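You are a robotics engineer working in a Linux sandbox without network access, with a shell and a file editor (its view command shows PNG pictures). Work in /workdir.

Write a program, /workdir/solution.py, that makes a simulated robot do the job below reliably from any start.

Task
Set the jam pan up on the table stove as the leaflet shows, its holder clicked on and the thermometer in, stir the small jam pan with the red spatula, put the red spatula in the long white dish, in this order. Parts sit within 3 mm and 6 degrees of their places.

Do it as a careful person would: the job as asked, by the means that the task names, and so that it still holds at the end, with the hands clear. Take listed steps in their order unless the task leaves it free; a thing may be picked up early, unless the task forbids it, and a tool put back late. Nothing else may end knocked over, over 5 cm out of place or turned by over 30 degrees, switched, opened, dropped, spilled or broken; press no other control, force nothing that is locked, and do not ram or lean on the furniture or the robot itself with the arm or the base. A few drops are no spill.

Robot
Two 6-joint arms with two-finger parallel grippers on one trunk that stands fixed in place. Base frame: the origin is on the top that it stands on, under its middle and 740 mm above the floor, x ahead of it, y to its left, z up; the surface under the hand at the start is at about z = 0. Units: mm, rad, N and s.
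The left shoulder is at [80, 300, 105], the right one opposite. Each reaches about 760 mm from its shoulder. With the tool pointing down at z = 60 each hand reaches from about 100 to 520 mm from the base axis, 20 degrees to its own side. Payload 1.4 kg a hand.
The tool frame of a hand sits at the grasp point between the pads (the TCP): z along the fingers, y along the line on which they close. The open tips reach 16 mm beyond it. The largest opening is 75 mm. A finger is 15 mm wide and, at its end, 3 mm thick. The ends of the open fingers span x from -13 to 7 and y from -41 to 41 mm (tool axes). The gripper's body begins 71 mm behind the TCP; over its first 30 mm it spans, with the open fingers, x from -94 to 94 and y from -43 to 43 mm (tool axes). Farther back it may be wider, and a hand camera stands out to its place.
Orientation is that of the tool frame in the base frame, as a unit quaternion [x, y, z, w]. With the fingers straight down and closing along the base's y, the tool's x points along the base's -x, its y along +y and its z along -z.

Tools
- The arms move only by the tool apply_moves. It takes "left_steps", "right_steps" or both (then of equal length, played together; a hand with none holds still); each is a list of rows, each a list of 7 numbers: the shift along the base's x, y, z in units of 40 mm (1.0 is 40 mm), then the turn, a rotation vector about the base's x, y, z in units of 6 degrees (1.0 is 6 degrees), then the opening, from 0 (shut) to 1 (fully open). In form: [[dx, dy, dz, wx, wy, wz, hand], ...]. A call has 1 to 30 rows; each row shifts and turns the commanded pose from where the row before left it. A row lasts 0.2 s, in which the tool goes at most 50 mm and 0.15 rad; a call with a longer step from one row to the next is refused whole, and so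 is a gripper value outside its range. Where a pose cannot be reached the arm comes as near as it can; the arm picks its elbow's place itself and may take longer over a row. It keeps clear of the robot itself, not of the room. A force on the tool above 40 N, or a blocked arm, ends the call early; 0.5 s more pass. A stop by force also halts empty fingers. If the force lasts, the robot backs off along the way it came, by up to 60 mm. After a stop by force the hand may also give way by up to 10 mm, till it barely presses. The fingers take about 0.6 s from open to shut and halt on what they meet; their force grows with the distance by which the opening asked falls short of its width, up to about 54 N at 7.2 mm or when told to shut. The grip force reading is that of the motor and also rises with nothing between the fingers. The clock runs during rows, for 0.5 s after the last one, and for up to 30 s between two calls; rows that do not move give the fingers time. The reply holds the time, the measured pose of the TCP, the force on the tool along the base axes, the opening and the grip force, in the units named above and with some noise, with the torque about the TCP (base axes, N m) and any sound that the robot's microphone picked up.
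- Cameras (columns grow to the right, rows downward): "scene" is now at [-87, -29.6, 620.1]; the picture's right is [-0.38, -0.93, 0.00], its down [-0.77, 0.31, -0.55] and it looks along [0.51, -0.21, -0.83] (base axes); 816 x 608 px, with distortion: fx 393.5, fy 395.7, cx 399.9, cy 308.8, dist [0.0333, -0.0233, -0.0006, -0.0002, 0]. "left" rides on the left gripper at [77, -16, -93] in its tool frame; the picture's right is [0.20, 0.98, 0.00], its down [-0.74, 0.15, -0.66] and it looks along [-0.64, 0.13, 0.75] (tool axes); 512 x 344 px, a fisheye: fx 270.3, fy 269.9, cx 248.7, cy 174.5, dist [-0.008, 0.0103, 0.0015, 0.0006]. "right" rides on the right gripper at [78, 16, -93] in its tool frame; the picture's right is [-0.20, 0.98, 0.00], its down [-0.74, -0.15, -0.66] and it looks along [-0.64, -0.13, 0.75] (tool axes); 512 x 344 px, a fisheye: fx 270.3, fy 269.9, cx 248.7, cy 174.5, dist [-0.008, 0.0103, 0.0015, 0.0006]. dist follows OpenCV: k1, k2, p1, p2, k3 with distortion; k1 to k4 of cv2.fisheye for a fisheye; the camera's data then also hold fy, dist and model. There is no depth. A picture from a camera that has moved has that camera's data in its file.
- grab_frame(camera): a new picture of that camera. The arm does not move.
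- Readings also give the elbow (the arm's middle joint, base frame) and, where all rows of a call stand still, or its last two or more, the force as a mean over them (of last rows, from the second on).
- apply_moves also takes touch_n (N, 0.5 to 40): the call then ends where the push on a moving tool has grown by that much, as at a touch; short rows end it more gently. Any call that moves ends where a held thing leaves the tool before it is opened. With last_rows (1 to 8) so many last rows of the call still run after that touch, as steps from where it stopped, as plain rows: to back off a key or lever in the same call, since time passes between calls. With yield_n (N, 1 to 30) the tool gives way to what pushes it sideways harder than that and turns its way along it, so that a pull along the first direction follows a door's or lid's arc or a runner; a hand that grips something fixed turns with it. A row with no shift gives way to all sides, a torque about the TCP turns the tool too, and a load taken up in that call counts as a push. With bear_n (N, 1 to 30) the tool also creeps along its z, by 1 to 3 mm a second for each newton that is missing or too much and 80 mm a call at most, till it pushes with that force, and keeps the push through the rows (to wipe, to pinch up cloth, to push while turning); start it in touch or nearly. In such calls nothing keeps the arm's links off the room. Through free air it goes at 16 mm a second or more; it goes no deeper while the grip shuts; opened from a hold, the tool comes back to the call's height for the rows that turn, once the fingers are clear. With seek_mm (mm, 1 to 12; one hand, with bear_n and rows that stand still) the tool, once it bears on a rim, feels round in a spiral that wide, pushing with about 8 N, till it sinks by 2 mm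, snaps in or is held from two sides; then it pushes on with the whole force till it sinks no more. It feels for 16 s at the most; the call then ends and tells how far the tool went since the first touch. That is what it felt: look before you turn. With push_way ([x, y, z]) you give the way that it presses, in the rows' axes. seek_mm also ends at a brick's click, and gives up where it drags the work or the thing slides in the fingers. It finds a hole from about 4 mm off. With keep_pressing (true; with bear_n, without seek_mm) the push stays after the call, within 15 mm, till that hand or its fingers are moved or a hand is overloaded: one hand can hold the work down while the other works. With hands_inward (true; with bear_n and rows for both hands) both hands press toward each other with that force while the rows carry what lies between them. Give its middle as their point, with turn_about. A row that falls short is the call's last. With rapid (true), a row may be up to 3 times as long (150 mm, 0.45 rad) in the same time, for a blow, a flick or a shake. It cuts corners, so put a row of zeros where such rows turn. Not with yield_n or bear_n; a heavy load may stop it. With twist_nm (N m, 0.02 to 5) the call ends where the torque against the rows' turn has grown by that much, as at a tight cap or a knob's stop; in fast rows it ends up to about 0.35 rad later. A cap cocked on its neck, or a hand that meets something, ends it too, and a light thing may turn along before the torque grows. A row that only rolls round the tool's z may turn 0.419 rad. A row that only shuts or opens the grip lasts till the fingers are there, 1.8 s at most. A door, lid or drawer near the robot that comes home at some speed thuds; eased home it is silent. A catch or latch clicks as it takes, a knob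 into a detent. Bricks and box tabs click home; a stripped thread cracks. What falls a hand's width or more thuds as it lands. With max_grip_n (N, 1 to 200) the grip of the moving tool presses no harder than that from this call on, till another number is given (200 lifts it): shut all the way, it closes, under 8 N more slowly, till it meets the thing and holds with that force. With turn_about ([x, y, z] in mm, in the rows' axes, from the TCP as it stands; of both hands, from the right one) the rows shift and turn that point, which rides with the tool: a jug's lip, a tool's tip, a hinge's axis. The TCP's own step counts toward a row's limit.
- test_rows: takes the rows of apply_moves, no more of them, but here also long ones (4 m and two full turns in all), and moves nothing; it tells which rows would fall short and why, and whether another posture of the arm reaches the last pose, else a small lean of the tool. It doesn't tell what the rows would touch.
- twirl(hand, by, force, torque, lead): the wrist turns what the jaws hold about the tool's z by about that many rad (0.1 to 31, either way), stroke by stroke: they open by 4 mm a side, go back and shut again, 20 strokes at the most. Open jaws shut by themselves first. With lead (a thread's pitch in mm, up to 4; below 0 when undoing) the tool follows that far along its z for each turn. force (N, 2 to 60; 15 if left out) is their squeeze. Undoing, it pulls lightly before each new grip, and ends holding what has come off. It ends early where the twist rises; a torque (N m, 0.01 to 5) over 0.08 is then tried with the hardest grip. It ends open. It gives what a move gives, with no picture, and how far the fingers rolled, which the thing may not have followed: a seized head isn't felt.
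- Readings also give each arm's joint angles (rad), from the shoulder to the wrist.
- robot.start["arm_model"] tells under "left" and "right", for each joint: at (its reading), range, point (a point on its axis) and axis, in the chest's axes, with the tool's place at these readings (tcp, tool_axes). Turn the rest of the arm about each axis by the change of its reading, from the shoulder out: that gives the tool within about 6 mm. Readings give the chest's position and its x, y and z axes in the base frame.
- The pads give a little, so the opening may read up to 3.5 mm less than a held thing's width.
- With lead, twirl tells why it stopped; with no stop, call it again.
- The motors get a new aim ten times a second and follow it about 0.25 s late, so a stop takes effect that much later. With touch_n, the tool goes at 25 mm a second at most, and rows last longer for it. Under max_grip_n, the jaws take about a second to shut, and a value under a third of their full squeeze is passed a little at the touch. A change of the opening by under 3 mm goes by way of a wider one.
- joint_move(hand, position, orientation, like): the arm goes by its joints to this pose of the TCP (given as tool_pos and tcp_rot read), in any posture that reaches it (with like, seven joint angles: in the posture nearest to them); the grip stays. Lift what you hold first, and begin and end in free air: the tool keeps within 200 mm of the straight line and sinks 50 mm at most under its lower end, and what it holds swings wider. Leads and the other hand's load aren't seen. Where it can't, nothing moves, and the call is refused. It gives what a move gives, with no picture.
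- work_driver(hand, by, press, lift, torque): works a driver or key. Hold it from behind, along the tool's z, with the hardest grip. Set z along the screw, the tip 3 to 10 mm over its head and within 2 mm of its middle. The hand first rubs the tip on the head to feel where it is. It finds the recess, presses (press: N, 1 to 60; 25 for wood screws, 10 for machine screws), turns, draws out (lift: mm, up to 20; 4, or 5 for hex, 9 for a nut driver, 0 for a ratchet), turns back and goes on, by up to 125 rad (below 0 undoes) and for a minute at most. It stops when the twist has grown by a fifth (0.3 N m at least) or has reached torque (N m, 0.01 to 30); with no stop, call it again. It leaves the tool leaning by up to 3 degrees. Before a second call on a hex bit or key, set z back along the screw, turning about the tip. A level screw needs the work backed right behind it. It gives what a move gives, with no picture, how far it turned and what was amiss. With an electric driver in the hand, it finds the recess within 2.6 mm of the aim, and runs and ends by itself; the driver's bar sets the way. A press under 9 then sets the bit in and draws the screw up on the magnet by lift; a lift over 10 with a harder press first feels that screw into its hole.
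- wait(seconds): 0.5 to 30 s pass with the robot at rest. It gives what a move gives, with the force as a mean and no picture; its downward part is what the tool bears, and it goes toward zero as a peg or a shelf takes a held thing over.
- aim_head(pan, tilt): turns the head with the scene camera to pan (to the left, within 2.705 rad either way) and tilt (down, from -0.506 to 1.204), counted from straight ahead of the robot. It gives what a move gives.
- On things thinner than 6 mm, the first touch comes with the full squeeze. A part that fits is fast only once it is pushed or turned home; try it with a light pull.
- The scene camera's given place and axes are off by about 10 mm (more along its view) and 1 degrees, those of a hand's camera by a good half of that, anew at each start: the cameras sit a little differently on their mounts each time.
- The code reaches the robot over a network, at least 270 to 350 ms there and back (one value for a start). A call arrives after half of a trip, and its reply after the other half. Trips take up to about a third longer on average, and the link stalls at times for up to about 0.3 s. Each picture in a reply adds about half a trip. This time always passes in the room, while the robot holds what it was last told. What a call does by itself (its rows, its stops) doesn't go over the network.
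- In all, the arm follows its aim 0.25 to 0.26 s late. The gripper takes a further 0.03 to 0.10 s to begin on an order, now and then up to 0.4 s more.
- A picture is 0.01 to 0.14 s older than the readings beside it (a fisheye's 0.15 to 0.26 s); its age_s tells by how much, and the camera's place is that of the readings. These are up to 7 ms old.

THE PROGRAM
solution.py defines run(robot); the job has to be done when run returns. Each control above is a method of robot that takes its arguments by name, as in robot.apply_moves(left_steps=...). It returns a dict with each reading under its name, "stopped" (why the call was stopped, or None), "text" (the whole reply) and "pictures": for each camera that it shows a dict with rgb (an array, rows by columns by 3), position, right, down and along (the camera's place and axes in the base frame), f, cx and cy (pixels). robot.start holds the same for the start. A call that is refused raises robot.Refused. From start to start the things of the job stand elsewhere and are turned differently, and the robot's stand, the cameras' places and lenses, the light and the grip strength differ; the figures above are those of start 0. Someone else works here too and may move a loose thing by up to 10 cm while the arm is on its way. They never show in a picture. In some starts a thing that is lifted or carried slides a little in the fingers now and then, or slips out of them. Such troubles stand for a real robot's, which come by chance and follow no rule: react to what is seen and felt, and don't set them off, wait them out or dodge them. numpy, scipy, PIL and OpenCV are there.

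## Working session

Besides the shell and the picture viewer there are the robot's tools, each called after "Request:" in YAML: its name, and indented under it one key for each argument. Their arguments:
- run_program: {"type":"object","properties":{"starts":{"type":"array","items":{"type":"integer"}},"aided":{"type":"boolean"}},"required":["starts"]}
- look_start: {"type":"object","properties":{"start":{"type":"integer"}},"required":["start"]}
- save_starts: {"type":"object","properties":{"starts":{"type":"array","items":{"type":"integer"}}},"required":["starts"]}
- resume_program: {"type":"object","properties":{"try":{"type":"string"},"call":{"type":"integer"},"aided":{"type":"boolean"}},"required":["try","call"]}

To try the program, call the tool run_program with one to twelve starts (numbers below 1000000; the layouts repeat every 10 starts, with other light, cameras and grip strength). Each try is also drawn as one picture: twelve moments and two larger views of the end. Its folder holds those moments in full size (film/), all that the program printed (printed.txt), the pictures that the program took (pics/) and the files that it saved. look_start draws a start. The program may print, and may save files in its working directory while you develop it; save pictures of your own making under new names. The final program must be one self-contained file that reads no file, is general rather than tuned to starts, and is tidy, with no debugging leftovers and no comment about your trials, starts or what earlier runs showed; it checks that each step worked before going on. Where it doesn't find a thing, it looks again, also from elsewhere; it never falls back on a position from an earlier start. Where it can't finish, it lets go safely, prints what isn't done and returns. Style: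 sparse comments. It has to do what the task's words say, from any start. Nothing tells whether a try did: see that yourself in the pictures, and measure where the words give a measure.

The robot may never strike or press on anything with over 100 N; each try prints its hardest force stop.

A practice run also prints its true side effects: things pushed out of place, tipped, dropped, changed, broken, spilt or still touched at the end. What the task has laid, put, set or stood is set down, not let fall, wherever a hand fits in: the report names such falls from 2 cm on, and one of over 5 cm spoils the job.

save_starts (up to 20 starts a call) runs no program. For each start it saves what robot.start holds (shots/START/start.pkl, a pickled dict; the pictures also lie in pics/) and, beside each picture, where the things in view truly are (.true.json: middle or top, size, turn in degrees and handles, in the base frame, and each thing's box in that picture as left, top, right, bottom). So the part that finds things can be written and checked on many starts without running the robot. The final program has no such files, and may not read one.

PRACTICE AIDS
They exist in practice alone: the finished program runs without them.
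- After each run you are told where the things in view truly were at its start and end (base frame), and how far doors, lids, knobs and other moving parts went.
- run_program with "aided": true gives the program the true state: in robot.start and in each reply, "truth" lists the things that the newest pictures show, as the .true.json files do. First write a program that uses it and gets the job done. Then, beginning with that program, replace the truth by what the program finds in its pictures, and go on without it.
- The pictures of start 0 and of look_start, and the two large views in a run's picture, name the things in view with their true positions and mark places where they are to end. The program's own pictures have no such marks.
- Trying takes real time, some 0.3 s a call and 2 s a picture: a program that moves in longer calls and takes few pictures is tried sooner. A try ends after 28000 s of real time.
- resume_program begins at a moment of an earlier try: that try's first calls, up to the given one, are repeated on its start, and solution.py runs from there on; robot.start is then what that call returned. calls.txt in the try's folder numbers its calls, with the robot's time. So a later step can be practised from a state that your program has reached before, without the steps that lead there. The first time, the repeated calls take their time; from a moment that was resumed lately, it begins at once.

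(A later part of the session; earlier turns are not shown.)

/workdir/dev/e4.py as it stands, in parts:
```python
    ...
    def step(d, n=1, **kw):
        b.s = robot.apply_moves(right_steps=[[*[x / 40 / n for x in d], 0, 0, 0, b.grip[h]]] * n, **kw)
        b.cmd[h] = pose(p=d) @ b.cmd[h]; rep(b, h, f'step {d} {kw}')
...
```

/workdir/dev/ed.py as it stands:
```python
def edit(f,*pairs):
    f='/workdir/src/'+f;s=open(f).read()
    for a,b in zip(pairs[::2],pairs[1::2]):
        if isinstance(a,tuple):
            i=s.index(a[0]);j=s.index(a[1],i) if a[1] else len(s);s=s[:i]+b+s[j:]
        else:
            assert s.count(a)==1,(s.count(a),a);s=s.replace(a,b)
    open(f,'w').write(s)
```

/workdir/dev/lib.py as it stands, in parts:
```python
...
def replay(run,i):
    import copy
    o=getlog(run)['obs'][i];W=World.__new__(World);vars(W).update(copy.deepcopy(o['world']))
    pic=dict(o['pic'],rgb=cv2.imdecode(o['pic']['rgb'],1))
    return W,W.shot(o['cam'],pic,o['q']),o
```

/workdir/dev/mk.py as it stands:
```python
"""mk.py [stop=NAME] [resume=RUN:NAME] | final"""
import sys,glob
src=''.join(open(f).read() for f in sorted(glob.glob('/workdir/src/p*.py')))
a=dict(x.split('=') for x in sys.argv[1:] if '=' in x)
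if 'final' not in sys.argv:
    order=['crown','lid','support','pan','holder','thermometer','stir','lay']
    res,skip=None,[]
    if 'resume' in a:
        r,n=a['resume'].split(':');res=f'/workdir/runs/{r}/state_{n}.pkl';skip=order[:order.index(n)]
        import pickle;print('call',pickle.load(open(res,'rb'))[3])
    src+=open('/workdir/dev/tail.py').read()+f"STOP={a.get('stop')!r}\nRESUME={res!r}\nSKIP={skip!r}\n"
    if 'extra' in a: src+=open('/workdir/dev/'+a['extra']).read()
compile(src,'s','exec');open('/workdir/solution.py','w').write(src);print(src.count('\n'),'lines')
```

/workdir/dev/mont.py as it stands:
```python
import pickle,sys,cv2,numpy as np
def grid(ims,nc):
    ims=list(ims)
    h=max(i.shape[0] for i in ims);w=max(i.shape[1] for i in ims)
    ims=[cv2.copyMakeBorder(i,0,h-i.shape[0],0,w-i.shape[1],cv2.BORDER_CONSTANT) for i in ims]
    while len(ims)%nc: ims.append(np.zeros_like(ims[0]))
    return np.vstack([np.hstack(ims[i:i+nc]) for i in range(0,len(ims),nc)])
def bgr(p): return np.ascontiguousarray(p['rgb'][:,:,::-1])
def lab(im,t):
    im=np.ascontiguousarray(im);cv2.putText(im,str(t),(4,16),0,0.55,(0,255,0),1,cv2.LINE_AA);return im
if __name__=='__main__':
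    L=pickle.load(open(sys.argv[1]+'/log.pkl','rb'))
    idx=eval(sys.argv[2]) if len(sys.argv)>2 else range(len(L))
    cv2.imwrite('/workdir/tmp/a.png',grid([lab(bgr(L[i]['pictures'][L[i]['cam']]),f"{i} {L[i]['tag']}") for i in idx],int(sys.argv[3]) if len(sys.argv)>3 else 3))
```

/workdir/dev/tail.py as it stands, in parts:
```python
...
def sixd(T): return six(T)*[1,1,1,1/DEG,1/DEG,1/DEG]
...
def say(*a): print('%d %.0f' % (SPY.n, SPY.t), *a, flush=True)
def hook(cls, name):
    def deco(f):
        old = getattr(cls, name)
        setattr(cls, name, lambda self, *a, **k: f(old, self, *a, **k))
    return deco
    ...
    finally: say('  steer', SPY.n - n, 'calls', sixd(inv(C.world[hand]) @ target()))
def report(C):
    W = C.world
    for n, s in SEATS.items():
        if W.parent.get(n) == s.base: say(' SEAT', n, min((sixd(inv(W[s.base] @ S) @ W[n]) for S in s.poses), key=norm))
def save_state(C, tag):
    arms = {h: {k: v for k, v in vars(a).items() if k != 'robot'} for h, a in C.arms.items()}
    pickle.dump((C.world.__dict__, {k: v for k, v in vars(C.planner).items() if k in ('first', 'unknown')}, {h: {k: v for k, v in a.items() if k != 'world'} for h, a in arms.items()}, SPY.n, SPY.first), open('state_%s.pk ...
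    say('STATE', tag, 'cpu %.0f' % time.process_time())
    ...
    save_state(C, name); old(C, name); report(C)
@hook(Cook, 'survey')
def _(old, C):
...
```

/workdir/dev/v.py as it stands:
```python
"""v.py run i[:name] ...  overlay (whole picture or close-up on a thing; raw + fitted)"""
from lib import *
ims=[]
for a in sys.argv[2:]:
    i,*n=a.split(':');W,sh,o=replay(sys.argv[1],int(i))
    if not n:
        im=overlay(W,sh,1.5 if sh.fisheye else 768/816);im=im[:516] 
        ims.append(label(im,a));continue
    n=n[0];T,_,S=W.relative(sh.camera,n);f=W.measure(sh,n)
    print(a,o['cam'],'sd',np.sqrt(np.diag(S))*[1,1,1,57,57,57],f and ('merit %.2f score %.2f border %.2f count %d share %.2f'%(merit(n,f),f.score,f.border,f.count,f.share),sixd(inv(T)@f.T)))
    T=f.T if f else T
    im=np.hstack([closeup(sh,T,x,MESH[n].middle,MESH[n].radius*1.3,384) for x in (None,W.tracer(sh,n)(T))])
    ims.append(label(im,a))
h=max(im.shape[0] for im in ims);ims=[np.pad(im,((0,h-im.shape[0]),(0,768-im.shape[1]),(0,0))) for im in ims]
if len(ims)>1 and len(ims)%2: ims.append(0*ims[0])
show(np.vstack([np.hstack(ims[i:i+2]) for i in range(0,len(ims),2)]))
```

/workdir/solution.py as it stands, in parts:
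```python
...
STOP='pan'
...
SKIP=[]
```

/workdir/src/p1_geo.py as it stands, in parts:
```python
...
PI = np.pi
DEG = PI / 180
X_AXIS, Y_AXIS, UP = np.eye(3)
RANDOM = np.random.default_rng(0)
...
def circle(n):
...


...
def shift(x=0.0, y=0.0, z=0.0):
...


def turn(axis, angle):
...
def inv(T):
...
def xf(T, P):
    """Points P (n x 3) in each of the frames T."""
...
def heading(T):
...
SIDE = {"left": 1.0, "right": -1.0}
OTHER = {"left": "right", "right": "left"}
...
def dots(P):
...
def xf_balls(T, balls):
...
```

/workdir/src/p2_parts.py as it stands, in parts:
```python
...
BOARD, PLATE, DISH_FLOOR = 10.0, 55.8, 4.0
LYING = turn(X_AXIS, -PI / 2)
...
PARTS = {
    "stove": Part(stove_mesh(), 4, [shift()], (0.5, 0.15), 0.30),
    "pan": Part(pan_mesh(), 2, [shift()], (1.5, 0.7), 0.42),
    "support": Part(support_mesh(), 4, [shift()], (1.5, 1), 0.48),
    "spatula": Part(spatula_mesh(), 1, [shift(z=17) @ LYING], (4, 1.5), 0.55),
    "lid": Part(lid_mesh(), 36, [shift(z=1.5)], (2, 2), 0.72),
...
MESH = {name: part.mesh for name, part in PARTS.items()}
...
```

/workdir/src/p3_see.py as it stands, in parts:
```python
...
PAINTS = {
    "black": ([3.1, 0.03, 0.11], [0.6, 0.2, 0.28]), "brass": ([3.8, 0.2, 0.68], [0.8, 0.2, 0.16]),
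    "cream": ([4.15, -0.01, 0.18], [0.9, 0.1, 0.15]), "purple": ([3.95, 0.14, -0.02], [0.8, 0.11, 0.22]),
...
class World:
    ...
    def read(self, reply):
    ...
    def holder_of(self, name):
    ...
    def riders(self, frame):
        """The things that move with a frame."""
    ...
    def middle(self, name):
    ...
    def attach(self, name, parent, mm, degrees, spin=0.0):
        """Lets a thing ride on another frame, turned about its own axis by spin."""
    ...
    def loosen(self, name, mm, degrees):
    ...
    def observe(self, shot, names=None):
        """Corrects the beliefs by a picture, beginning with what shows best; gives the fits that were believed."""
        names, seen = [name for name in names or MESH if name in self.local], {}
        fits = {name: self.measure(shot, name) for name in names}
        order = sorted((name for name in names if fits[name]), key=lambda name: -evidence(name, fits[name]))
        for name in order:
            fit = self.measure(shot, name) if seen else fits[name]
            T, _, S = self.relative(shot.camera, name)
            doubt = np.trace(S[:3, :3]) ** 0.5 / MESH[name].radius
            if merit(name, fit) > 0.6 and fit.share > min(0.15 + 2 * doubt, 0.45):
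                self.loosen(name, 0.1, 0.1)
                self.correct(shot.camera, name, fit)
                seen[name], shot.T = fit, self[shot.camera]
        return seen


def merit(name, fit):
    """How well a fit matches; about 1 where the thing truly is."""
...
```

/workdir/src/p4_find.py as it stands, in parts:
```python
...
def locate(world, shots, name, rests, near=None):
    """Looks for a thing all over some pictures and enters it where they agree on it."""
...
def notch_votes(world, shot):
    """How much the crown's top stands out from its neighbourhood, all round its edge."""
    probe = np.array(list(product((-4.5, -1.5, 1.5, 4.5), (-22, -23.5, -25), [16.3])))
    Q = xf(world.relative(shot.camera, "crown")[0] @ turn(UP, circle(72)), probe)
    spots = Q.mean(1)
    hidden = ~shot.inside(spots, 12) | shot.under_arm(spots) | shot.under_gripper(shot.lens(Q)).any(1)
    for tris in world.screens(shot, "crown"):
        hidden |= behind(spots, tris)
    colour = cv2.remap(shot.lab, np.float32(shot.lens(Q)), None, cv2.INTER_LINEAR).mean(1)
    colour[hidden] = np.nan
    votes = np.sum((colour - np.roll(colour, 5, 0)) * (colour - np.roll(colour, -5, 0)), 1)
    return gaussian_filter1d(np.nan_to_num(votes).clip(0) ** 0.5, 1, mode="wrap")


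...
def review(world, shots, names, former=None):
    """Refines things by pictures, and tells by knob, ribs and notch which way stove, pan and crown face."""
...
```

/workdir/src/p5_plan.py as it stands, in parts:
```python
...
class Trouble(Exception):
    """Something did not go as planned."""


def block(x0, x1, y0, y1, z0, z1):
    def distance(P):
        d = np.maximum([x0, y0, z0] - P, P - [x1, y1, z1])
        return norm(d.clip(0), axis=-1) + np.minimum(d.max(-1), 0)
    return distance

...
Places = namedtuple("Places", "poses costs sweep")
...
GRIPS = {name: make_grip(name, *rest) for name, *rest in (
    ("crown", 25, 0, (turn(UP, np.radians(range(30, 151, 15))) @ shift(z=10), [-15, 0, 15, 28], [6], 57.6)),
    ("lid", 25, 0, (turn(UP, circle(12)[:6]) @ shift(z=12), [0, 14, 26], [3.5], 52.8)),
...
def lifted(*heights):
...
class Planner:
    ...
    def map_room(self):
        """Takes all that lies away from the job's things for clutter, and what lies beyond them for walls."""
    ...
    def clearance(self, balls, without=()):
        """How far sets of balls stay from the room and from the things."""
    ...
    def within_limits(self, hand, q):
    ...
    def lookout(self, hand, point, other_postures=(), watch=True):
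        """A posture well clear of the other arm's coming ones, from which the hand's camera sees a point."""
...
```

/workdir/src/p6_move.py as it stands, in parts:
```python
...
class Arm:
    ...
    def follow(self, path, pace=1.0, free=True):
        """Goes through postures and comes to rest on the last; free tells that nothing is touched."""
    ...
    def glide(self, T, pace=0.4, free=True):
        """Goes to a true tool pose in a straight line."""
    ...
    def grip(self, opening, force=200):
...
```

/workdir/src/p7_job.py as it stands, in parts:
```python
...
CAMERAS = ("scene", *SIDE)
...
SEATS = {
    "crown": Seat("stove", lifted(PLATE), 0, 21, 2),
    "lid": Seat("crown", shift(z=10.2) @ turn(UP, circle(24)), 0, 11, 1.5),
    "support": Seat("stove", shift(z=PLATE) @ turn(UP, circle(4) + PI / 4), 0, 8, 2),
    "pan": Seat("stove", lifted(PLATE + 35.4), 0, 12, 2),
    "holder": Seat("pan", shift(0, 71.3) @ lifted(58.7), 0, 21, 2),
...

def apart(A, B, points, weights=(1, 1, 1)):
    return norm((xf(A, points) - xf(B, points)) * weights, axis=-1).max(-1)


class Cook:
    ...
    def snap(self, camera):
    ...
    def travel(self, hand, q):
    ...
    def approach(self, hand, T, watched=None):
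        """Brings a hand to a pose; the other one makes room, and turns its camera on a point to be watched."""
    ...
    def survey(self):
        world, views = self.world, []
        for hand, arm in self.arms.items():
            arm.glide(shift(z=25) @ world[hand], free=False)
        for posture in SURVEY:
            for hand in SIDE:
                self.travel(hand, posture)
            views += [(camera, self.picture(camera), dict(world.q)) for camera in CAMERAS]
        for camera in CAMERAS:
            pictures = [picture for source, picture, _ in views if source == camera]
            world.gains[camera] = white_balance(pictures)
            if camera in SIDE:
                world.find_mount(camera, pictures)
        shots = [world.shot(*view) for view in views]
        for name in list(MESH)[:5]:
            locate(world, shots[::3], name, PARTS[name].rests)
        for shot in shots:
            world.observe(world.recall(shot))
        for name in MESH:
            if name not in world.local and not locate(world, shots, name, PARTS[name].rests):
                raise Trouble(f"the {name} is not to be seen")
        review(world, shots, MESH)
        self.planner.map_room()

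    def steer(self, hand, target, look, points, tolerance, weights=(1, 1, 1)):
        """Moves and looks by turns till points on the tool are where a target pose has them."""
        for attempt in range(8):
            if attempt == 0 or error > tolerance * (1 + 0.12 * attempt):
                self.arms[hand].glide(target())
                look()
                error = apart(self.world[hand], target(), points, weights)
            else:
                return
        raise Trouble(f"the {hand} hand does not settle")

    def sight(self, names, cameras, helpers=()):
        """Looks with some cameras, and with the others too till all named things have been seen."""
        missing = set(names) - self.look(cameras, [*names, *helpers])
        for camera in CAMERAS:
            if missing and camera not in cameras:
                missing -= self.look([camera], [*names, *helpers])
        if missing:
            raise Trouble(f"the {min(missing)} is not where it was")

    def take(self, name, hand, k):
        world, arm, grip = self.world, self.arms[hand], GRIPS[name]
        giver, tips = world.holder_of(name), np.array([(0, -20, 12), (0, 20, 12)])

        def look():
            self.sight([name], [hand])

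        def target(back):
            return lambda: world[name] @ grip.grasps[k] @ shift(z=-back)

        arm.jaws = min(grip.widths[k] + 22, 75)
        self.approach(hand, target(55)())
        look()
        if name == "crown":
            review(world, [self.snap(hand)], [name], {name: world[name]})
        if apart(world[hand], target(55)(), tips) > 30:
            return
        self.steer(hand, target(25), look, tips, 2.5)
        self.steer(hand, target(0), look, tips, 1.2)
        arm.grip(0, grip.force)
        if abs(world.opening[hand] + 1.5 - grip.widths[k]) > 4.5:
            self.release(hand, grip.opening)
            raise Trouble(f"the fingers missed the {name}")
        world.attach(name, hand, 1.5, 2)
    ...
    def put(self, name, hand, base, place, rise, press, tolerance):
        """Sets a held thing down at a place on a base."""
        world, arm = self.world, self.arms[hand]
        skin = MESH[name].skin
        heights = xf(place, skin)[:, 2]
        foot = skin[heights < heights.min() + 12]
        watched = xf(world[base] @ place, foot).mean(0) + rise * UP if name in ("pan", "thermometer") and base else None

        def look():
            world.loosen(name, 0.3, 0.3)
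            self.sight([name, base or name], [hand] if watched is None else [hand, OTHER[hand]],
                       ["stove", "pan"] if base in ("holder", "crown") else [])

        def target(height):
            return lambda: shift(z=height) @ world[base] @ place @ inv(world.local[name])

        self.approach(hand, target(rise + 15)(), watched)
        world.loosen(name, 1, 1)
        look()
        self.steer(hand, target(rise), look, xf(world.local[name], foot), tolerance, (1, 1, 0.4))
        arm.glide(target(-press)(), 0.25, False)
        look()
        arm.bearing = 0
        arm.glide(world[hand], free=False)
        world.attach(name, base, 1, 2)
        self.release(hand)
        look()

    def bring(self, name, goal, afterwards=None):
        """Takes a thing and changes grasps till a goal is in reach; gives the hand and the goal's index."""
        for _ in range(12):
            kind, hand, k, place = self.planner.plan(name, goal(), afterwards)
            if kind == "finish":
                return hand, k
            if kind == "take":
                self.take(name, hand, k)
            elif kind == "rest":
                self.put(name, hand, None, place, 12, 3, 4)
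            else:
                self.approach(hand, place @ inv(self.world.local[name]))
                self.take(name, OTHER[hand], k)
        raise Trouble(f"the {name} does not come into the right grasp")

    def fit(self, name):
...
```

```bash
cd /workdir/dev; cat > t.py <<'E'
from ed import edit
edit('p3_see.py','([3.8, 0.2, 0.68], [0.8, 0.2, 0.16])','([3.9, 0.13, 0.67], [1.0, 0.24, 0.18])',
'''            if merit(name, fit) > 0.6 and fit.share > min(0.15 + 2 * doubt, 0.45):''',
'''            if merit(name, fit) > (0.4 if self.holder_of(name) else 0.55) and fit.share > min(0.15 + 2 * doubt, 0.45):''')
edit('p5_plan.py','("crown", 25, 0,','("crown", 30, 1.5,')
E
python t.py; python v.py 008 9:crown 13:crown 14:crown; python mk.py stop=holder
```

```text
9:crown right sd [1.53 1.75 1.45 1.25 1.22 3.36] ('merit 0.95 score 0.49 border 0.56 count 201 share 1.00', array([-0.3 ,  0.83,  1.44,  0.86,  0.3 , -2.38]))
13:crown right sd [0.37 0.37 0.66 0.84 0.95 0.86] ('merit 0.86 score 0.46 border 0.51 count 282 share 1.00', array([ 0.  ,  0.22, -0.1 ,  0.3 ,  0.21,  0.  ]))
14:crown right sd [1.53 1.54 1.89 2.34 2.37 1.57] ('merit 0.72 score 0.41 border 0.42 count 257 share 0.91', array([ 1.21,  0.89, -0.01,  0.57,  0.01,  0.05]))
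1622 lines
```

Request:
run_program:
  starts: [1,4,2]
  aided: true

```text
start 1: the program ran to its end; ended at 62 s after 21 calls; force stops 0; side effects: none; picture: runs/009_start1/film.png
truly, at the start (base frame, mm): table stove middle [273.0, 44.0, 36.0], turned 166.0 degrees; brass burner crown middle [347.0, -210.0, 18.0], turned -17.0 degrees; small burner lid middle [442.0, -206.0, 20.0], turned -177.0 degrees; pan support middle [257.0, 362.0, 32.0], turned 128.0 degrees; small jam pan middle [481.0, 385.0, 48.0], turned -90.0 degrees; sugar thermometer middle [362.0, -390.0, 28.0], turned -87.0 degrees; thermometer holder middle [239.0, -215.0, 40.0], turned -87.0 degrees; red spatula middle [351.0, -305.0, 28.0], turned -87.0 degrees; stove dish top [595.0, -330.0, 4.0], turned -90.0 degrees; tool board middle [360.0, -290.0, 20.0], turned -87.0 degrees; pan board middle [390.0, 360.0, 5.0], turned -90.0 degrees; long white dish middle [595.0, -330.0, 8.0], turned -90.0 degrees; checked tea towel middle [330.0, -528.0, 26.0], its own corners [[342.0, -460.0, 1.0], [235.0, -494.0, 1.0], [270.0, -588.0, 1.0], [355.0, -480.0, 38.0]], 21% lying open; blue t-shirt middle [354.0, 610.0, 32.0], its own corners (two of the hem, then the upper outer ends) [[350.0, 689.0, 1.0], [358.0, 617.0, 1.0], [256.0, 561.0, 1.0], [431.0, 665.0, 1.0]], the middle of its top edge [332.0, 526.0, 5.0], 20% lying open; table stove leaflet middle [670.0, 45.0, 133.0], turned -90.0 degrees; green jar cloth middle [628.0, 615.0, 15.0], its own corners [[594.0, 658.0, 3.0], [609.0, 524.0, 35.0], [683.0, 519.0, 10.0], [699.0, 663.0, 1.0]], 39% lying open
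truly, at the end (base frame, mm): table stove middle [273.0, 44.0, 36.0], turned 166.0 degrees; brass burner crown middle [287.0, -241.0, 18.0], turned -17.0 degrees; small burner lid middle [442.0, -206.0, 20.0], turned -177.0 degrees; pan support middle [257.0, 362.0, 32.0], turned 128.0 degrees; small jam pan middle [481.0, 385.0, 48.0], turned -90.0 degrees; sugar thermometer middle [362.0, -390.0, 28.0], turned -87.0 degrees; thermometer holder middle [239.0, -215.0, 40.0], turned -87.0 degrees; red spatula middle [351.0, -305.0, 28.0], turned -87.0 degrees; stove dish top [595.0, -330.0, 4.0], turned -90.0 degrees; tool board middle [360.0, -290.0, 20.0], turned -87.0 degrees; long white dish middle [595.0, -330.0, 8.0], turned -90.0 degrees; pan board middle [390.0, 360.0, 5.0], turned -90.0 degrees; checked tea towel middle [330.0, -528.0, 26.0], its own corners [[342.0, -460.0, 1.0], [235.0, -494.0, 1.0], [270.0, -588.0, 1.0], [355.0, -480.0, 38.0]], 21% lying open; table stove leaflet middle [670.0, 45.0, 133.0], turned -90.0 degrees

start 4: the program ran to its end; ended at 67 s after 24 calls; force stops 0; side effects: none; picture: runs/009_start4/film.png
truly, at the start (base frame, mm): table stove middle [383.0, -242.0, 36.0], turned -75.0 degrees; brass burner crown middle [363.0, -504.0, 18.0], turned -19.0 degrees; small burner lid middle [458.0, -503.0, 20.0], turned -179.0 degrees; pan support middle [253.0, 75.0, 32.0], turned 9.0 degrees; small jam pan middle [481.0, 85.0, 48.0], turned -90.0 degrees; sugar thermometer middle [372.0, -684.0, 28.0], turned -89.0 degrees; thermometer holder middle [255.0, -505.0, 40.0], turned -89.0 degrees; red spatula middle [364.0, -599.0, 28.0], turned -89.0 degrees; stove dish top [595.0, -630.0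, 4.0], turned -90.0 degrees; blue t-shirt middle [353.0, 310.0, 32.0], its own corners (two of the hem, then the upper outer ends) [[350.0, 389.0, 1.0], [358.0, 317.0, 1.0], [256.0, 261.0, 1.0], [431.0, 365.0, 1.0]], the middle of its top edge [332.0, 226.0, 5.0], 20% lying open; tool board middle [374.0, -584.0, 20.0], turned -89.0 degrees; green jar cloth middle [628.0, 315.0, 15.0], its own corners [[594.0, 358.0, 3.0], [609.0, 224.0, 35.0], [683.0, 219.0, 10.0], [699.0, 363.0, 1.0]], 39% lying open; pan board middle [390.0, 60.0, 5.0], turned -90.0 degrees; checked tea towel middle [330.0, -828.0, 26.0], its own corners [[342.0, -760.0, 1.0], [235.0, -794.0, 1.0], [270.0, -888.0, 1.0], [355.0, -780.0, 38.0]], 21% lying open
truly, at the end (base frame, mm): table stove middle [383.0, -242.0, 36.0], turned -75.0 degrees; brass burner crown middle [312.0, -513.0, 18.0], turned -21.0 degrees; small burner lid middle [458.0, -503.0, 20.0], turned -179.0 degrees; pan support middle [253.0, 75.0, 32.0], turned 9.0 degrees; small jam pan middle [481.0, 85.0, 48.0], turned -90.0 degrees; sugar thermometer middle [372.0, -684.0, 28.0], turned -89.0 degrees; thermometer holder middle [255.0, -505.0, 40.0], turned -89.0 degrees; red spatula middle [364.0, -599.0, 28.0], turned -89.0 degrees; tool board middle [374.0, -584.0, 20.0], turned -89.0 degrees; blue t-shirt middle [354.0, 310.0, 32.0], its own corners (two of the hem, then the upper outer ends) [[350.0, 389.0, 1.0], [358.0, 317.0, 1.0], [256.0, 261.0, 1.0], [431.0, 365.0, 1.0]], the middle of its top edge [332.0, 226.0, 5.0], 20% lying open; long white dish middle [595.0, -630.0, 8.0], turned -90.0 degrees; pan board middle [390.0, 60.0, 5.0], turned -90.0 degrees; checked tea towel middle [330.0, -828.0, 26.0], its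 own corners [[342.0, -760.0, 1.0], [235.0, -794.0, 1.0], [270.0, -888.0, 1.0], [355.0, -780.0, 38.0]], 21% lying open; table stove leaflet middle [670.0, -255.0, 133.0], turned -90.0 degrees

start 2: the program ran to its end; ended at 94 s after 37 calls; force stops 0; side effects: none; picture: runs/009_start2/film.png
truly, at the start (base frame, mm): table stove middle [310.0, -268.0, 36.0], turned 170.0 degrees; brass burner crown middle [361.0, -506.0, 18.0], turned -19.0 degrees; small burner lid middle [456.0, -505.0, 20.0], turned -179.0 degrees; pan support middle [229.0, 80.0, 32.0], turned -77.0 degrees; small jam pan middle [455.0, 82.0, 48.0], turned -92.0 degrees; sugar thermometer middle [371.0, -686.0, 28.0], turned -89.0 degrees; thermometer holder middle [253.0, -508.0, 40.0], turned -89.0 degrees; red spatula middle [363.0, -601.0, 28.0], turned -89.0 degrees; stove dish top [595.0, -630.0, 4.0], turned -90.0 degrees; blue t-shirt middle [354.0, 310.0, 32.0], its own corners (two of the hem, then the upper outer ends) [[350.0, 389.0, 1.0], [358.0, 317.0, 1.0], [256.0, 261.0, 1.0], [431.0, 365.0, 1.0]], the middle of its top edge [332.0, 226.0, 5.0], 20% lying open; green jar cloth middle [628.0, 315.0, 15.0], its own corners [[594.0, 358.0, 3.0], [609.0, 224.0, 35.0], [683.0, 219.0, 10.0], [699.0, 363.0, 1.0]], 39% lying open; pan board middle [363.0, 59.0, 5.0], turned -92.0 degrees; table stove leaflet middle [670.0, -255.0, 133.0], turned -90.0 degrees; tool board middle [372.0, -586.0, 20.0], turned -89.0 degrees; long white dish middle [595.0, -630.0, 8.0], turned -90.0 degrees
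truly, at the end (base frame, mm): table stove middle [310.0, -268.0, 36.0], turned 170.0 degrees; brass burner crown middle [361.0, -506.0, 18.0], turned -19.0 degrees; small burner lid middle [456.0, -505.0, 20.0], turned -179.0 degrees; pan support middle [229.0, 80.0, 32.0], turned -77.0 degrees; small jam pan middle [455.0, 82.0, 48.0], turned -92.0 degrees; sugar thermometer middle [371.0, -686.0, 28.0], turned -89.0 degrees; thermometer holder middle [253.0, -508.0, 40.0], turned -89.0 degrees; red spatula middle [363.0, -601.0, 28.0], turned -89.0 degrees; stove dish top [595.0, -630.0, 4.0], turned -90.0 degrees; tool board middle [372.0, -586.0, 20.0], turned -89.0 degrees; blue t-shirt middle [354.0, 310.0, 32.0], its own corners (two of the hem, then the upper outer ends) [[350.0, 389.0, 1.0], [358.0, 317.0, 1.0], [256.0, 261.0, 1.0], [431.0, 365.0, 1.0]], the middle of its top edge [332.0, 226.0, 5.0], 20% lying open; long white dish middle [595.0, -630.0, 8.0], turned -90.0 degrees; pan board middle [363.0, 59.0, 5.0], turned -92.0 degrees; checked tea towel middle [330.0, -828.0, 26.0], its own corners [[342.0, -760.0, 1.0], [235.0, -794.0, 1.0], [270.0, -888.0, 1.0], [355.0, -780.0, 38.0]], 21% lying open; table stove leaflet middle [670.0, -255.0, 133.0], turned -90.0 degrees; green jar cloth middle [628.0, 315.0, 15.0], its own corners [[594.0, 358.0, 3.0], [609.0, 224.0, 35.0], [683.0, 219.0, 10.0], [699.0, 363.0, 1.0]], 39% lying open
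```

```bash
cd /workdir; cat > dev/p.sh <<'E'
#!/bin/bash
# p.sh run [from-pattern]
f=$(ls -d /workdir/runs/$1*|head -1)/printed.txt
sed -n "/${2:-STATE}/,\$p" $f | sed 's/  */ /g; s/\[ /[/g; s/\.\([] ]\)/\1/g; s/np.int64//' | grep -v -e '^ *[~^]*$' -e 'File "sol' -e 'setattr(cls' -e 'real_run' | cut -c1-${W:-220}
E
chmod +x dev/p.sh; dev/p.sh 009_start1
```

```text
17 25 STATE crown cpu 46
17 25 PLAN crown ('take', 'right', (56)) 3.8
18 60 go r 12 [335 -201 83] off [0.3 1.3 0.9] dq [15 -11 -10 -4 -4 -13] F [-1.4, -1.5, -0.4] op 75.1
19 60 see#9 right crown --
20 60 see#10 scene crown --
21 60 see#11 left crown --
Traceback (most recent call last):
<run_path>.Trouble: the crown is not where it was
21 60 END cpu 46
```

```bash
cd /workdir; dev/p.sh 009_start2; cd dev;  python v.py 009_start2 9 11:crown
```

```text
17 26 STATE crown cpu 51
17 26 PLAN crown ('take', 'right', (21)) 3.3
18 61 go r 14 [347 -289 168] off [0.6 -0.2 0.8] dq [-8 -12 -6 -13 -11 -15] F [-2.1, 0.2, -1.1] op 74.9
19 65 go r 14 [367 -499 84] off [-0.6 1 -0.2] dq [15 -9 12 16 19 27] F [-0.3, 1.5, -0.4] op 74.9
20 65 see#9 right crown 1.19/1.00 d3.0
21 65 see#10 right crown 1.18/1.00 d0.2
22 71 go r 13 [364 -493 49] off [-3.6 7.1 -4.9] dq [-12 67 24 -18 11 -998] F [0.5, 0.2, -1.1] op 74.9
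23 71 see#11 right crown 0.89/0.98 d1.7
24 74 go r 6 [365 -492 57] off [-2.2 8 2.2] dq [-0 -29 -14 20 0 -1130] F [0.3, -1.1, -0.2] op 74.9
25 74 see#12 right crown 0.92/1.00 d0.5
26 77 go r 6 [365 -491 54] off [-3.1 8.2 -0.2] dq [11 1 -3 18 14 -1099] F [-0.5, 0.9, 1.9] op 74.9
27 77 see#13 right crown 0.96/0.98 d0.3
28 81 go r 6 [367 -493 54] off [-1 6.9 -0.3] dq [9 4 3 -47 -1 -1087] F [-0.4, 0.5, 0.4] op 74.9
29 81 see#14 right crown 0.98/1.00 d0.8
30 84 go r 6 [367 -493 55] off [-1.2 6.7 0.2] dq [-3 -4 3 -45 -2 -1095] F [0.8, -0.1, 0.0] op 74.9
31 84 see#15 right crown 0.89/1.00 d0.5
32 87 go r 6 [365 -491 54] off [-3 8.6 -0.1] dq [4 13 -18 47 -0 -1094] F [-0.7, 0.3, -0.4] op 74.9
33 87 see#16 right crown 0.91/0.97 d0.2
34 90 go r 6 [366 -491 55] off [-2.3 7.9 0.3] dq [0 10 -22 26 -1 -1077] F [0.7, 0.1, -0.3] op 74.9
35 90 see#17 right crown 0.95/1.00 d0.7
36 94 go r 6 [366 -492 55] off [-2 7.2 0.3] dq [-4 3 -18 1 3 -1093] F [0.6, 0.3, 0.5] op 74.9
37 94 see#18 right crown 0.88/1.00 d0.6
37 94 steer 16 calls [-0.8 8.6 0.1 0 0 10.8]
Traceback (most recent call last):
<run_path>.Trouble: the right hand does not settle
37 94 END cpu 52
11:crown right sd [0.98 0.95 1.01 1.25 1.33 3.15] ('merit 0.88 score 0.47 border 0.50 count 251 share 0.98', array([-1.09, -0.14,  0.38, -0.17,  0.02, -1.95]))
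```

View /workdir/tmp/a.png

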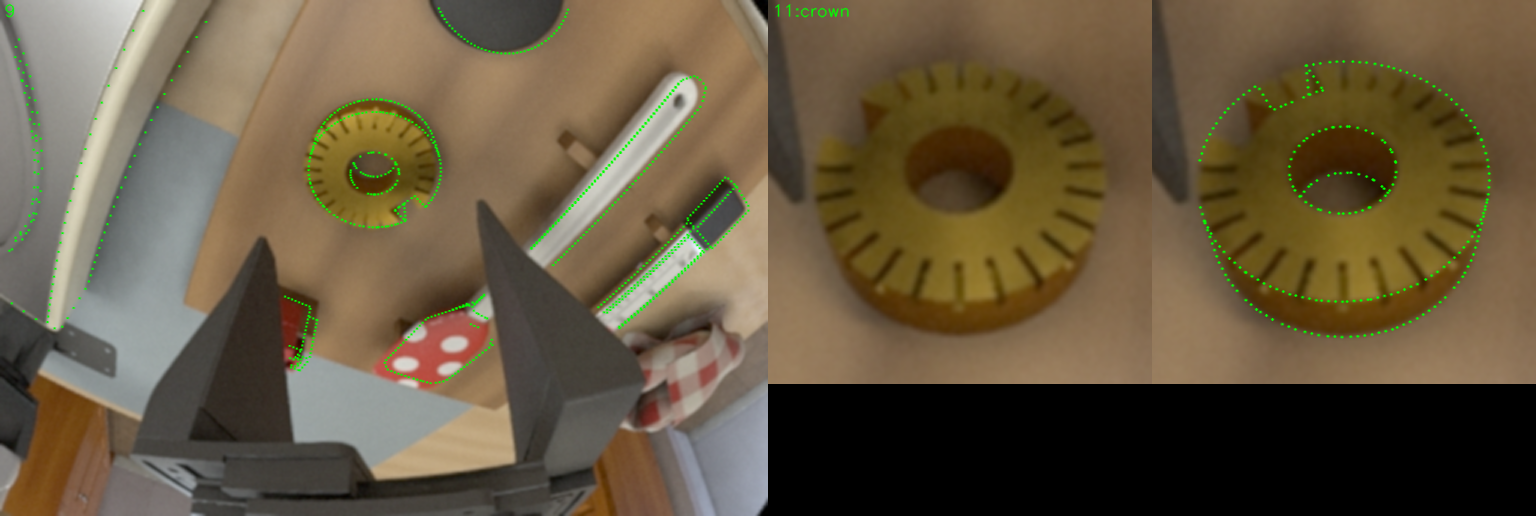

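```bash
cd /workdir/dev; cat > t.py <<'E'
from lib import *
for i in (9,10,11,12):
    W,sh,o=replay('009_start2',i);print(heading(W['crown'])/DEG);W.observe(sh,['crown']);v=notch_votes(W,sh);print(heading(W['crown'])/DEG,np.roll(v,10).round().astype(int))
E
python t.py
```

```text
-16.12132815104416
-17.790219610651963 [ 2  5  8 11 12  9  4  1  3  8 11  8  4  2  5  6  5  4  6  9 12 12  8  3  0  0  0  0  0  0  0  0  0  0  0  1  3  3  3  4  4  2  2  2  1  0  0  0  0  1  0  0  0  0  0  0  0  0  2  4  4  3  3
  2  1  0  0  0  0  0  0  0]
-17.779498912649945
-17.882693177690392 [ 2  4  8 11 12  9  4  1  3  8 11  8  4  2  4  7  6  4  6  9 12 12  8  3  1  0  0  0  0  0  0  0  0  0  0  1  3  3  3  4  4  2  2  2  2  1  0  0  1  1  1  0  0  0  0  0  0  0  2  4  4  3  3
  2  1  0  0  0  0  0  0  0]
-47.88258799404918
-49.30877462548308 [0 0 1 2 2 2 2 2 1 1 1 1 1 2 4 6 6 6 4 3 3 3 4 4 3 3 4 3 1 0 1 0 0 0 1 1 1 0 0 0 1 3 7 7 4 1 1 0 0 0 0 0 0 0 0 0 0 0 0 0 0 1 1 2 4 6 5 2 2 1 0 0]
-49.023449902315484
-48.838044048226756 [ 0  0  0  1  2  2  3  2  1  0  0  1  3  6  9 10  8  4  1  1  5 12 15 13 11  8  3  1  4  8  8  6  5  3  1  0  0  0  0  0  0  2  4  6  5  6  6  3  1  1  1  0  0  0  0  0  0  0  0  0  0  1  2
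  1  2  4  3  2  1  0  0  0]
```

```bash
cd /workdir/dev; cat > t.py <<'E'
from ed import edit
edit('p4_find.py','product((-4.5, -1.5, 1.5, 4.5), (-22','product(np.linspace(-4.5, 4.5, 13), (-22')
edit('p5_plan.py','''    """Something did not go as planned."""
''','''    """Something did not go as planned."""


class Lost(Trouble):
    def __init__(self, name):
        super().__init__(f"the {name} is not where it was")
        self.name = name
''')
edit('p7_job.py',
'''raise Trouble(f"the {min(missing)} is not where it was")''','raise Lost(min(missing, key=names.index))',
'''        if name == "crown":
            review(world, [self.snap(hand)], [name], {name: world[name]})
''','',
('        for name in MESH:\n            if name not in world.local and','    def steer'),'''        for name in MESH:
            if name not in world.local:
                locate(world, shots, name, PARTS[name].rests)
        review(world, shots, MESH)
        for name in MESH:
            if name not in world.local:
                self.search(name)
        self.planner.map_room()

    def search(self, name):
        """Looks for a thing, first near where it was, then from other places and everywhere."""
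        world, shots = self.world, []
        former = {name: world[name]} if name in world.local else {}
        near = world.middle(name) * [1, 1, 0] if former else None
        for attempt in range(5):
            near = near if attempt < 3 else None
            for hand in SIDE:
                if attempt and not world.riders(hand):
                    point = [380, 300 * SIDE[hand] + RANDOM.uniform(-350, 350), 0] if near is None else near
                    self.arms[hand].jaws = 75
                    self.travel(hand, self.planner.lookout(hand, point + RANDOM.normal(0, 30, 3) + 100 * UP))
            shots = shots[-3:] + [self.snap(camera) for camera in CAMERAS]
            if locate(world, shots, name, PARTS[name].rests, near):
                return review(world, shots, [name], former)
        raise Trouble(f"the {name} is nowhere to be seen")

    def recover(self, trouble):
        """Gets the hands free after a mishap, and finds what has gone astray."""
        world = self.world
        lost = [trouble.name] if isinstance(trouble, Lost) else []
        self.planner.meetings.clear()
        for hand, arm in self.arms.items():
            for name in world.riders(hand)[:1]:
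                world.loosen(name, 6, 12)
                if name in self.look([hand, "scene"], [name]) or world.opening[hand] > 1.5:
                    lost = [other for other in lost if other != name]
                else:
                    world.attach(name, None, 0, 0)
                    arm.bearing = 0
                    arm.grip(75)
                    lost = [name]
        for name in lost:
            self.search(name)
        self.planner.map_room()

    def persist(self, step, *arguments):
        for attempt in range(6):
            try:
                if attempt:
                    self.recover(last)
                return step(*arguments)
            except Trouble as trouble:
                last = trouble
        raise last

''',
'''        look()
        arm.bearing = 0
''','''        if base == "pan":
            self.click(arm, target(-press)())
        look()
        arm.bearing = 0
''',
'''    def bring(self''','''    def click(self, arm, T):
        for newtons in (4, 8, 12, 17, 24):
            if "click" not in arm.heard:
                arm.bearing = -newtons
                arm.glide(T, free=False)

    def bring(self''',
'''        arm.glide(target(-press)(), 0.25''','''        arm.heard = ""
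        arm.glide(target(-press)(), 0.25''',
'''

def apart''','''
UPRIGHT = shift(0, -5, 10) @ turn(UP, circle(24))
LAID = np.array([turn(UP, way) @ turn(X_AXIS, pitch * DEG) @ LYING @ turn(UP, face + roll * DEG) @ shift(z=-125)
                 for way, pitch, face, roll in product((PI / 2, -PI / 2), (2, 4), (0, PI), range(-30, 31, 10))])
LAID_HEIGHTS = DISH_FLOOR + 1.5 - xf(LAID, MESH["spatula"].corners)[..., 2].min(1)
LAID = shift(z=LAID_HEIGHTS) @ LAID


def apart''',
('\n\ndef run',None),'''
    def in_dish(self):
        return Places(self.world["dish"] @ LAID, 0.15 * (LAID_HEIGHTS - 10), lifted(0, 30))

    def stir(self):
        world, skin = self.world, MESH["spatula"].skin
        sweep = shift([30, -30, 0, 0, 0], [0, 0, 30, -30, 0], [0, 0, 0, 0, 90])
        hand, k = self.bring("spatula", lambda: Places(world["pan"] @ UPRIGHT, 0, sweep), self.in_dish())
        arm = self.arms[hand]

        def tool(offset):
            return world["pan"] @ offset @ UPRIGHT[k] @ inv(world.local["spatula"])

        def look():
            self.sight(["spatula", "pan"], [OTHER[hand], "scene"], ["stove"])

        self.approach(hand, tool(shift(z=90)), world.middle("pan") + 70 * UP)
        world.loosen("spatula", 1, 2)
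        look()
        self.steer(hand, lambda: tool(shift(z=70)), look, xf(world.local["spatula"], skin[skin[:, 2] < 10]), 3)
        angles, radii = circle(24), np.arange(16, 60, 2)
        offsets = shift(np.outer(np.cos(angles), radii), np.outer(np.sin(angles), radii), 50)
        room = self.planner.clearance(xf_balls(world["pan"] @ offsets @ UPRIGHT[k], dots(skin)), ["spatula"])
        reach = gaussian_filter1d(1.0 * radii[np.argmin(room > 14, 1)], 1, mode="wrap")
        ring = tool(shift(reach * np.cos(angles), reach * np.sin(angles)))
        arm.glide(tool(shift()), free=False)
        arm.follow(np.tile(self.planner.within_limits(hand, world.reach(hand, ring)[0]), (6, 1)), 0.4, False)
        arm.glide(tool(shift()), free=False)
        arm.glide(tool(shift(z=90)))

    def lay(self):
        hand, k = self.bring("spatula", self.in_dish)
        self.put("spatula", hand, "dish", LAID[k], 18, 0, 3)


def run(robot):
    cook = Cook(robot)
    cook.survey()
    for name in SEATS:
        cook.persist(cook.fit, name)
    cook.persist(cook.stir)
    cook.persist(cook.lay)
''')
s=open('tail.py').read()
s=s.replace("@hook(Cook, 'survey')",'''for _n in ('stir', 'lay'):
    @hook(Cook, _n)
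    def _(old, C, name=_n):
        if name in SKIP: return
        if name == STOP: raise KeyboardInterrupt
        save_state(C, name); old(C); report(C)
@hook(Cook, 'recover')
def _(old, C, trouble):
    say('TROUBLE', trouble); old(C, trouble)
@hook(Cook, 'search')
def _(old, C, name):
    old(C, name); say('FOUND', name, sixd(C.world[name]))
@hook(Cook, 'survey')''').replace("def save_state(C, tag):\n","def save_state(C, tag):\n    if os.path.exists('state_%s.pkl' % tag): return\n").replace("report(C)\nfor","report(C, name)\nfor").replace("def report(C):","def report(C, only=None):").replace("if W.parent.get(n) == s.base:","if W.parent.get(n) == s.base and only in (n, None):")
open('tail.py','w').write(s)
E
python t.py; python mk.py stop=thermometer
```

```text
1738 lines
```

Request:
run_program:
  starts: [4]
  aided: true

```text
start 4: the program ran to its end; ended at 283 s after 167 calls; force stops 0; side effects: none; picture: runs/010_start4/film.png
truly, at the start (base frame, mm): table stove middle [383.0, -242.0, 36.0], turned -75.0 degrees; brass burner crown middle [363.0, -504.0, 18.0], turned -19.0 degrees; small burner lid middle [458.0, -503.0, 20.0], turned -179.0 degrees; pan support middle [253.0, 75.0, 32.0], turned 9.0 degrees; small jam pan middle [481.0, 85.0, 48.0], turned -90.0 degrees; sugar thermometer middle [372.0, -684.0, 28.0], turned -89.0 degrees; thermometer holder middle [255.0, -505.0, 40.0], turned -89.0 degrees; red spatula middle [364.0, -599.0, 28.0], turned -89.0 degrees; stove dish top [595.0, -630.0, 4.0], turned -90.0 degrees; blue t-shirt middle [353.0, 310.0, 32.0], its own corners (two of the hem, then the upper outer ends) [[350.0, 389.0, 1.0], [358.0, 317.0, 1.0], [256.0, 261.0, 1.0], [431.0, 365.0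, 1.0]], the middle of its top edge [332.0, 226.0, 5.0], 20% lying open; tool board middle [374.0, -584.0, 20.0], turned -89.0 degrees; green jar cloth middle [628.0, 315.0, 15.0], its own corners [[594.0, 358.0, 3.0], [609.0, 224.0, 35.0], [683.0, 219.0, 10.0], [699.0, 363.0, 1.0]], 39% lying open; pan board middle [390.0, 60.0, 5.0], turned -90.0 degrees; checked tea towel middle [330.0, -828.0, 26.0], its own corners [[342.0, -760.0, 1.0], [235.0, -794.0, 1.0], [270.0, -888.0, 1.0], [355.0, -780.0, 38.0]], 21% lying open
truly, at the end (base frame, mm): table stove middle [383.0, -242.0, 36.0], turned -75.0 degrees; brass burner crown middle [388.0, -241.0, 64.0], turned -76.0 degrees; small burner lid middle [387.0, -241.0, 74.0], turned -138.0 degrees; pan support middle [388.0, -240.0, 78.0], turned -75.0 degrees; small jam pan middle [391.0, -239.0, 130.0], turned -73.0 degrees; sugar thermometer middle [372.0, -684.0, 28.0], turned -89.0 degrees; thermometer holder middle [453.0, -221.0, 167.0], turned -73.0 degrees; red spatula middle [364.0, -599.0, 29.0], turned -89.0 degrees; stove dish top [595.0, -630.0, 4.0], turned -90.0 degrees; pan board middle [390.0, 60.0, 5.0], turned -90.0 degrees; table stove leaflet middle [670.0, -255.0, 133.0], turned -90.0 degrees; tool board middle [374.0, -584.0, 20.0], turned -89.0 degrees; blue t-shirt middle [354.0, 310.0, 32.0], its own corners (two of the hem, then the upper outer ends) [[350.0, 389.0, 1.0], [358.0, 317.0, 1.0], [256.0, 261.0, 1.0], [431.0, 365.0, 1.0]], the middle of its top edge [332.0, 226.0, 5.0], 20% lying open
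```

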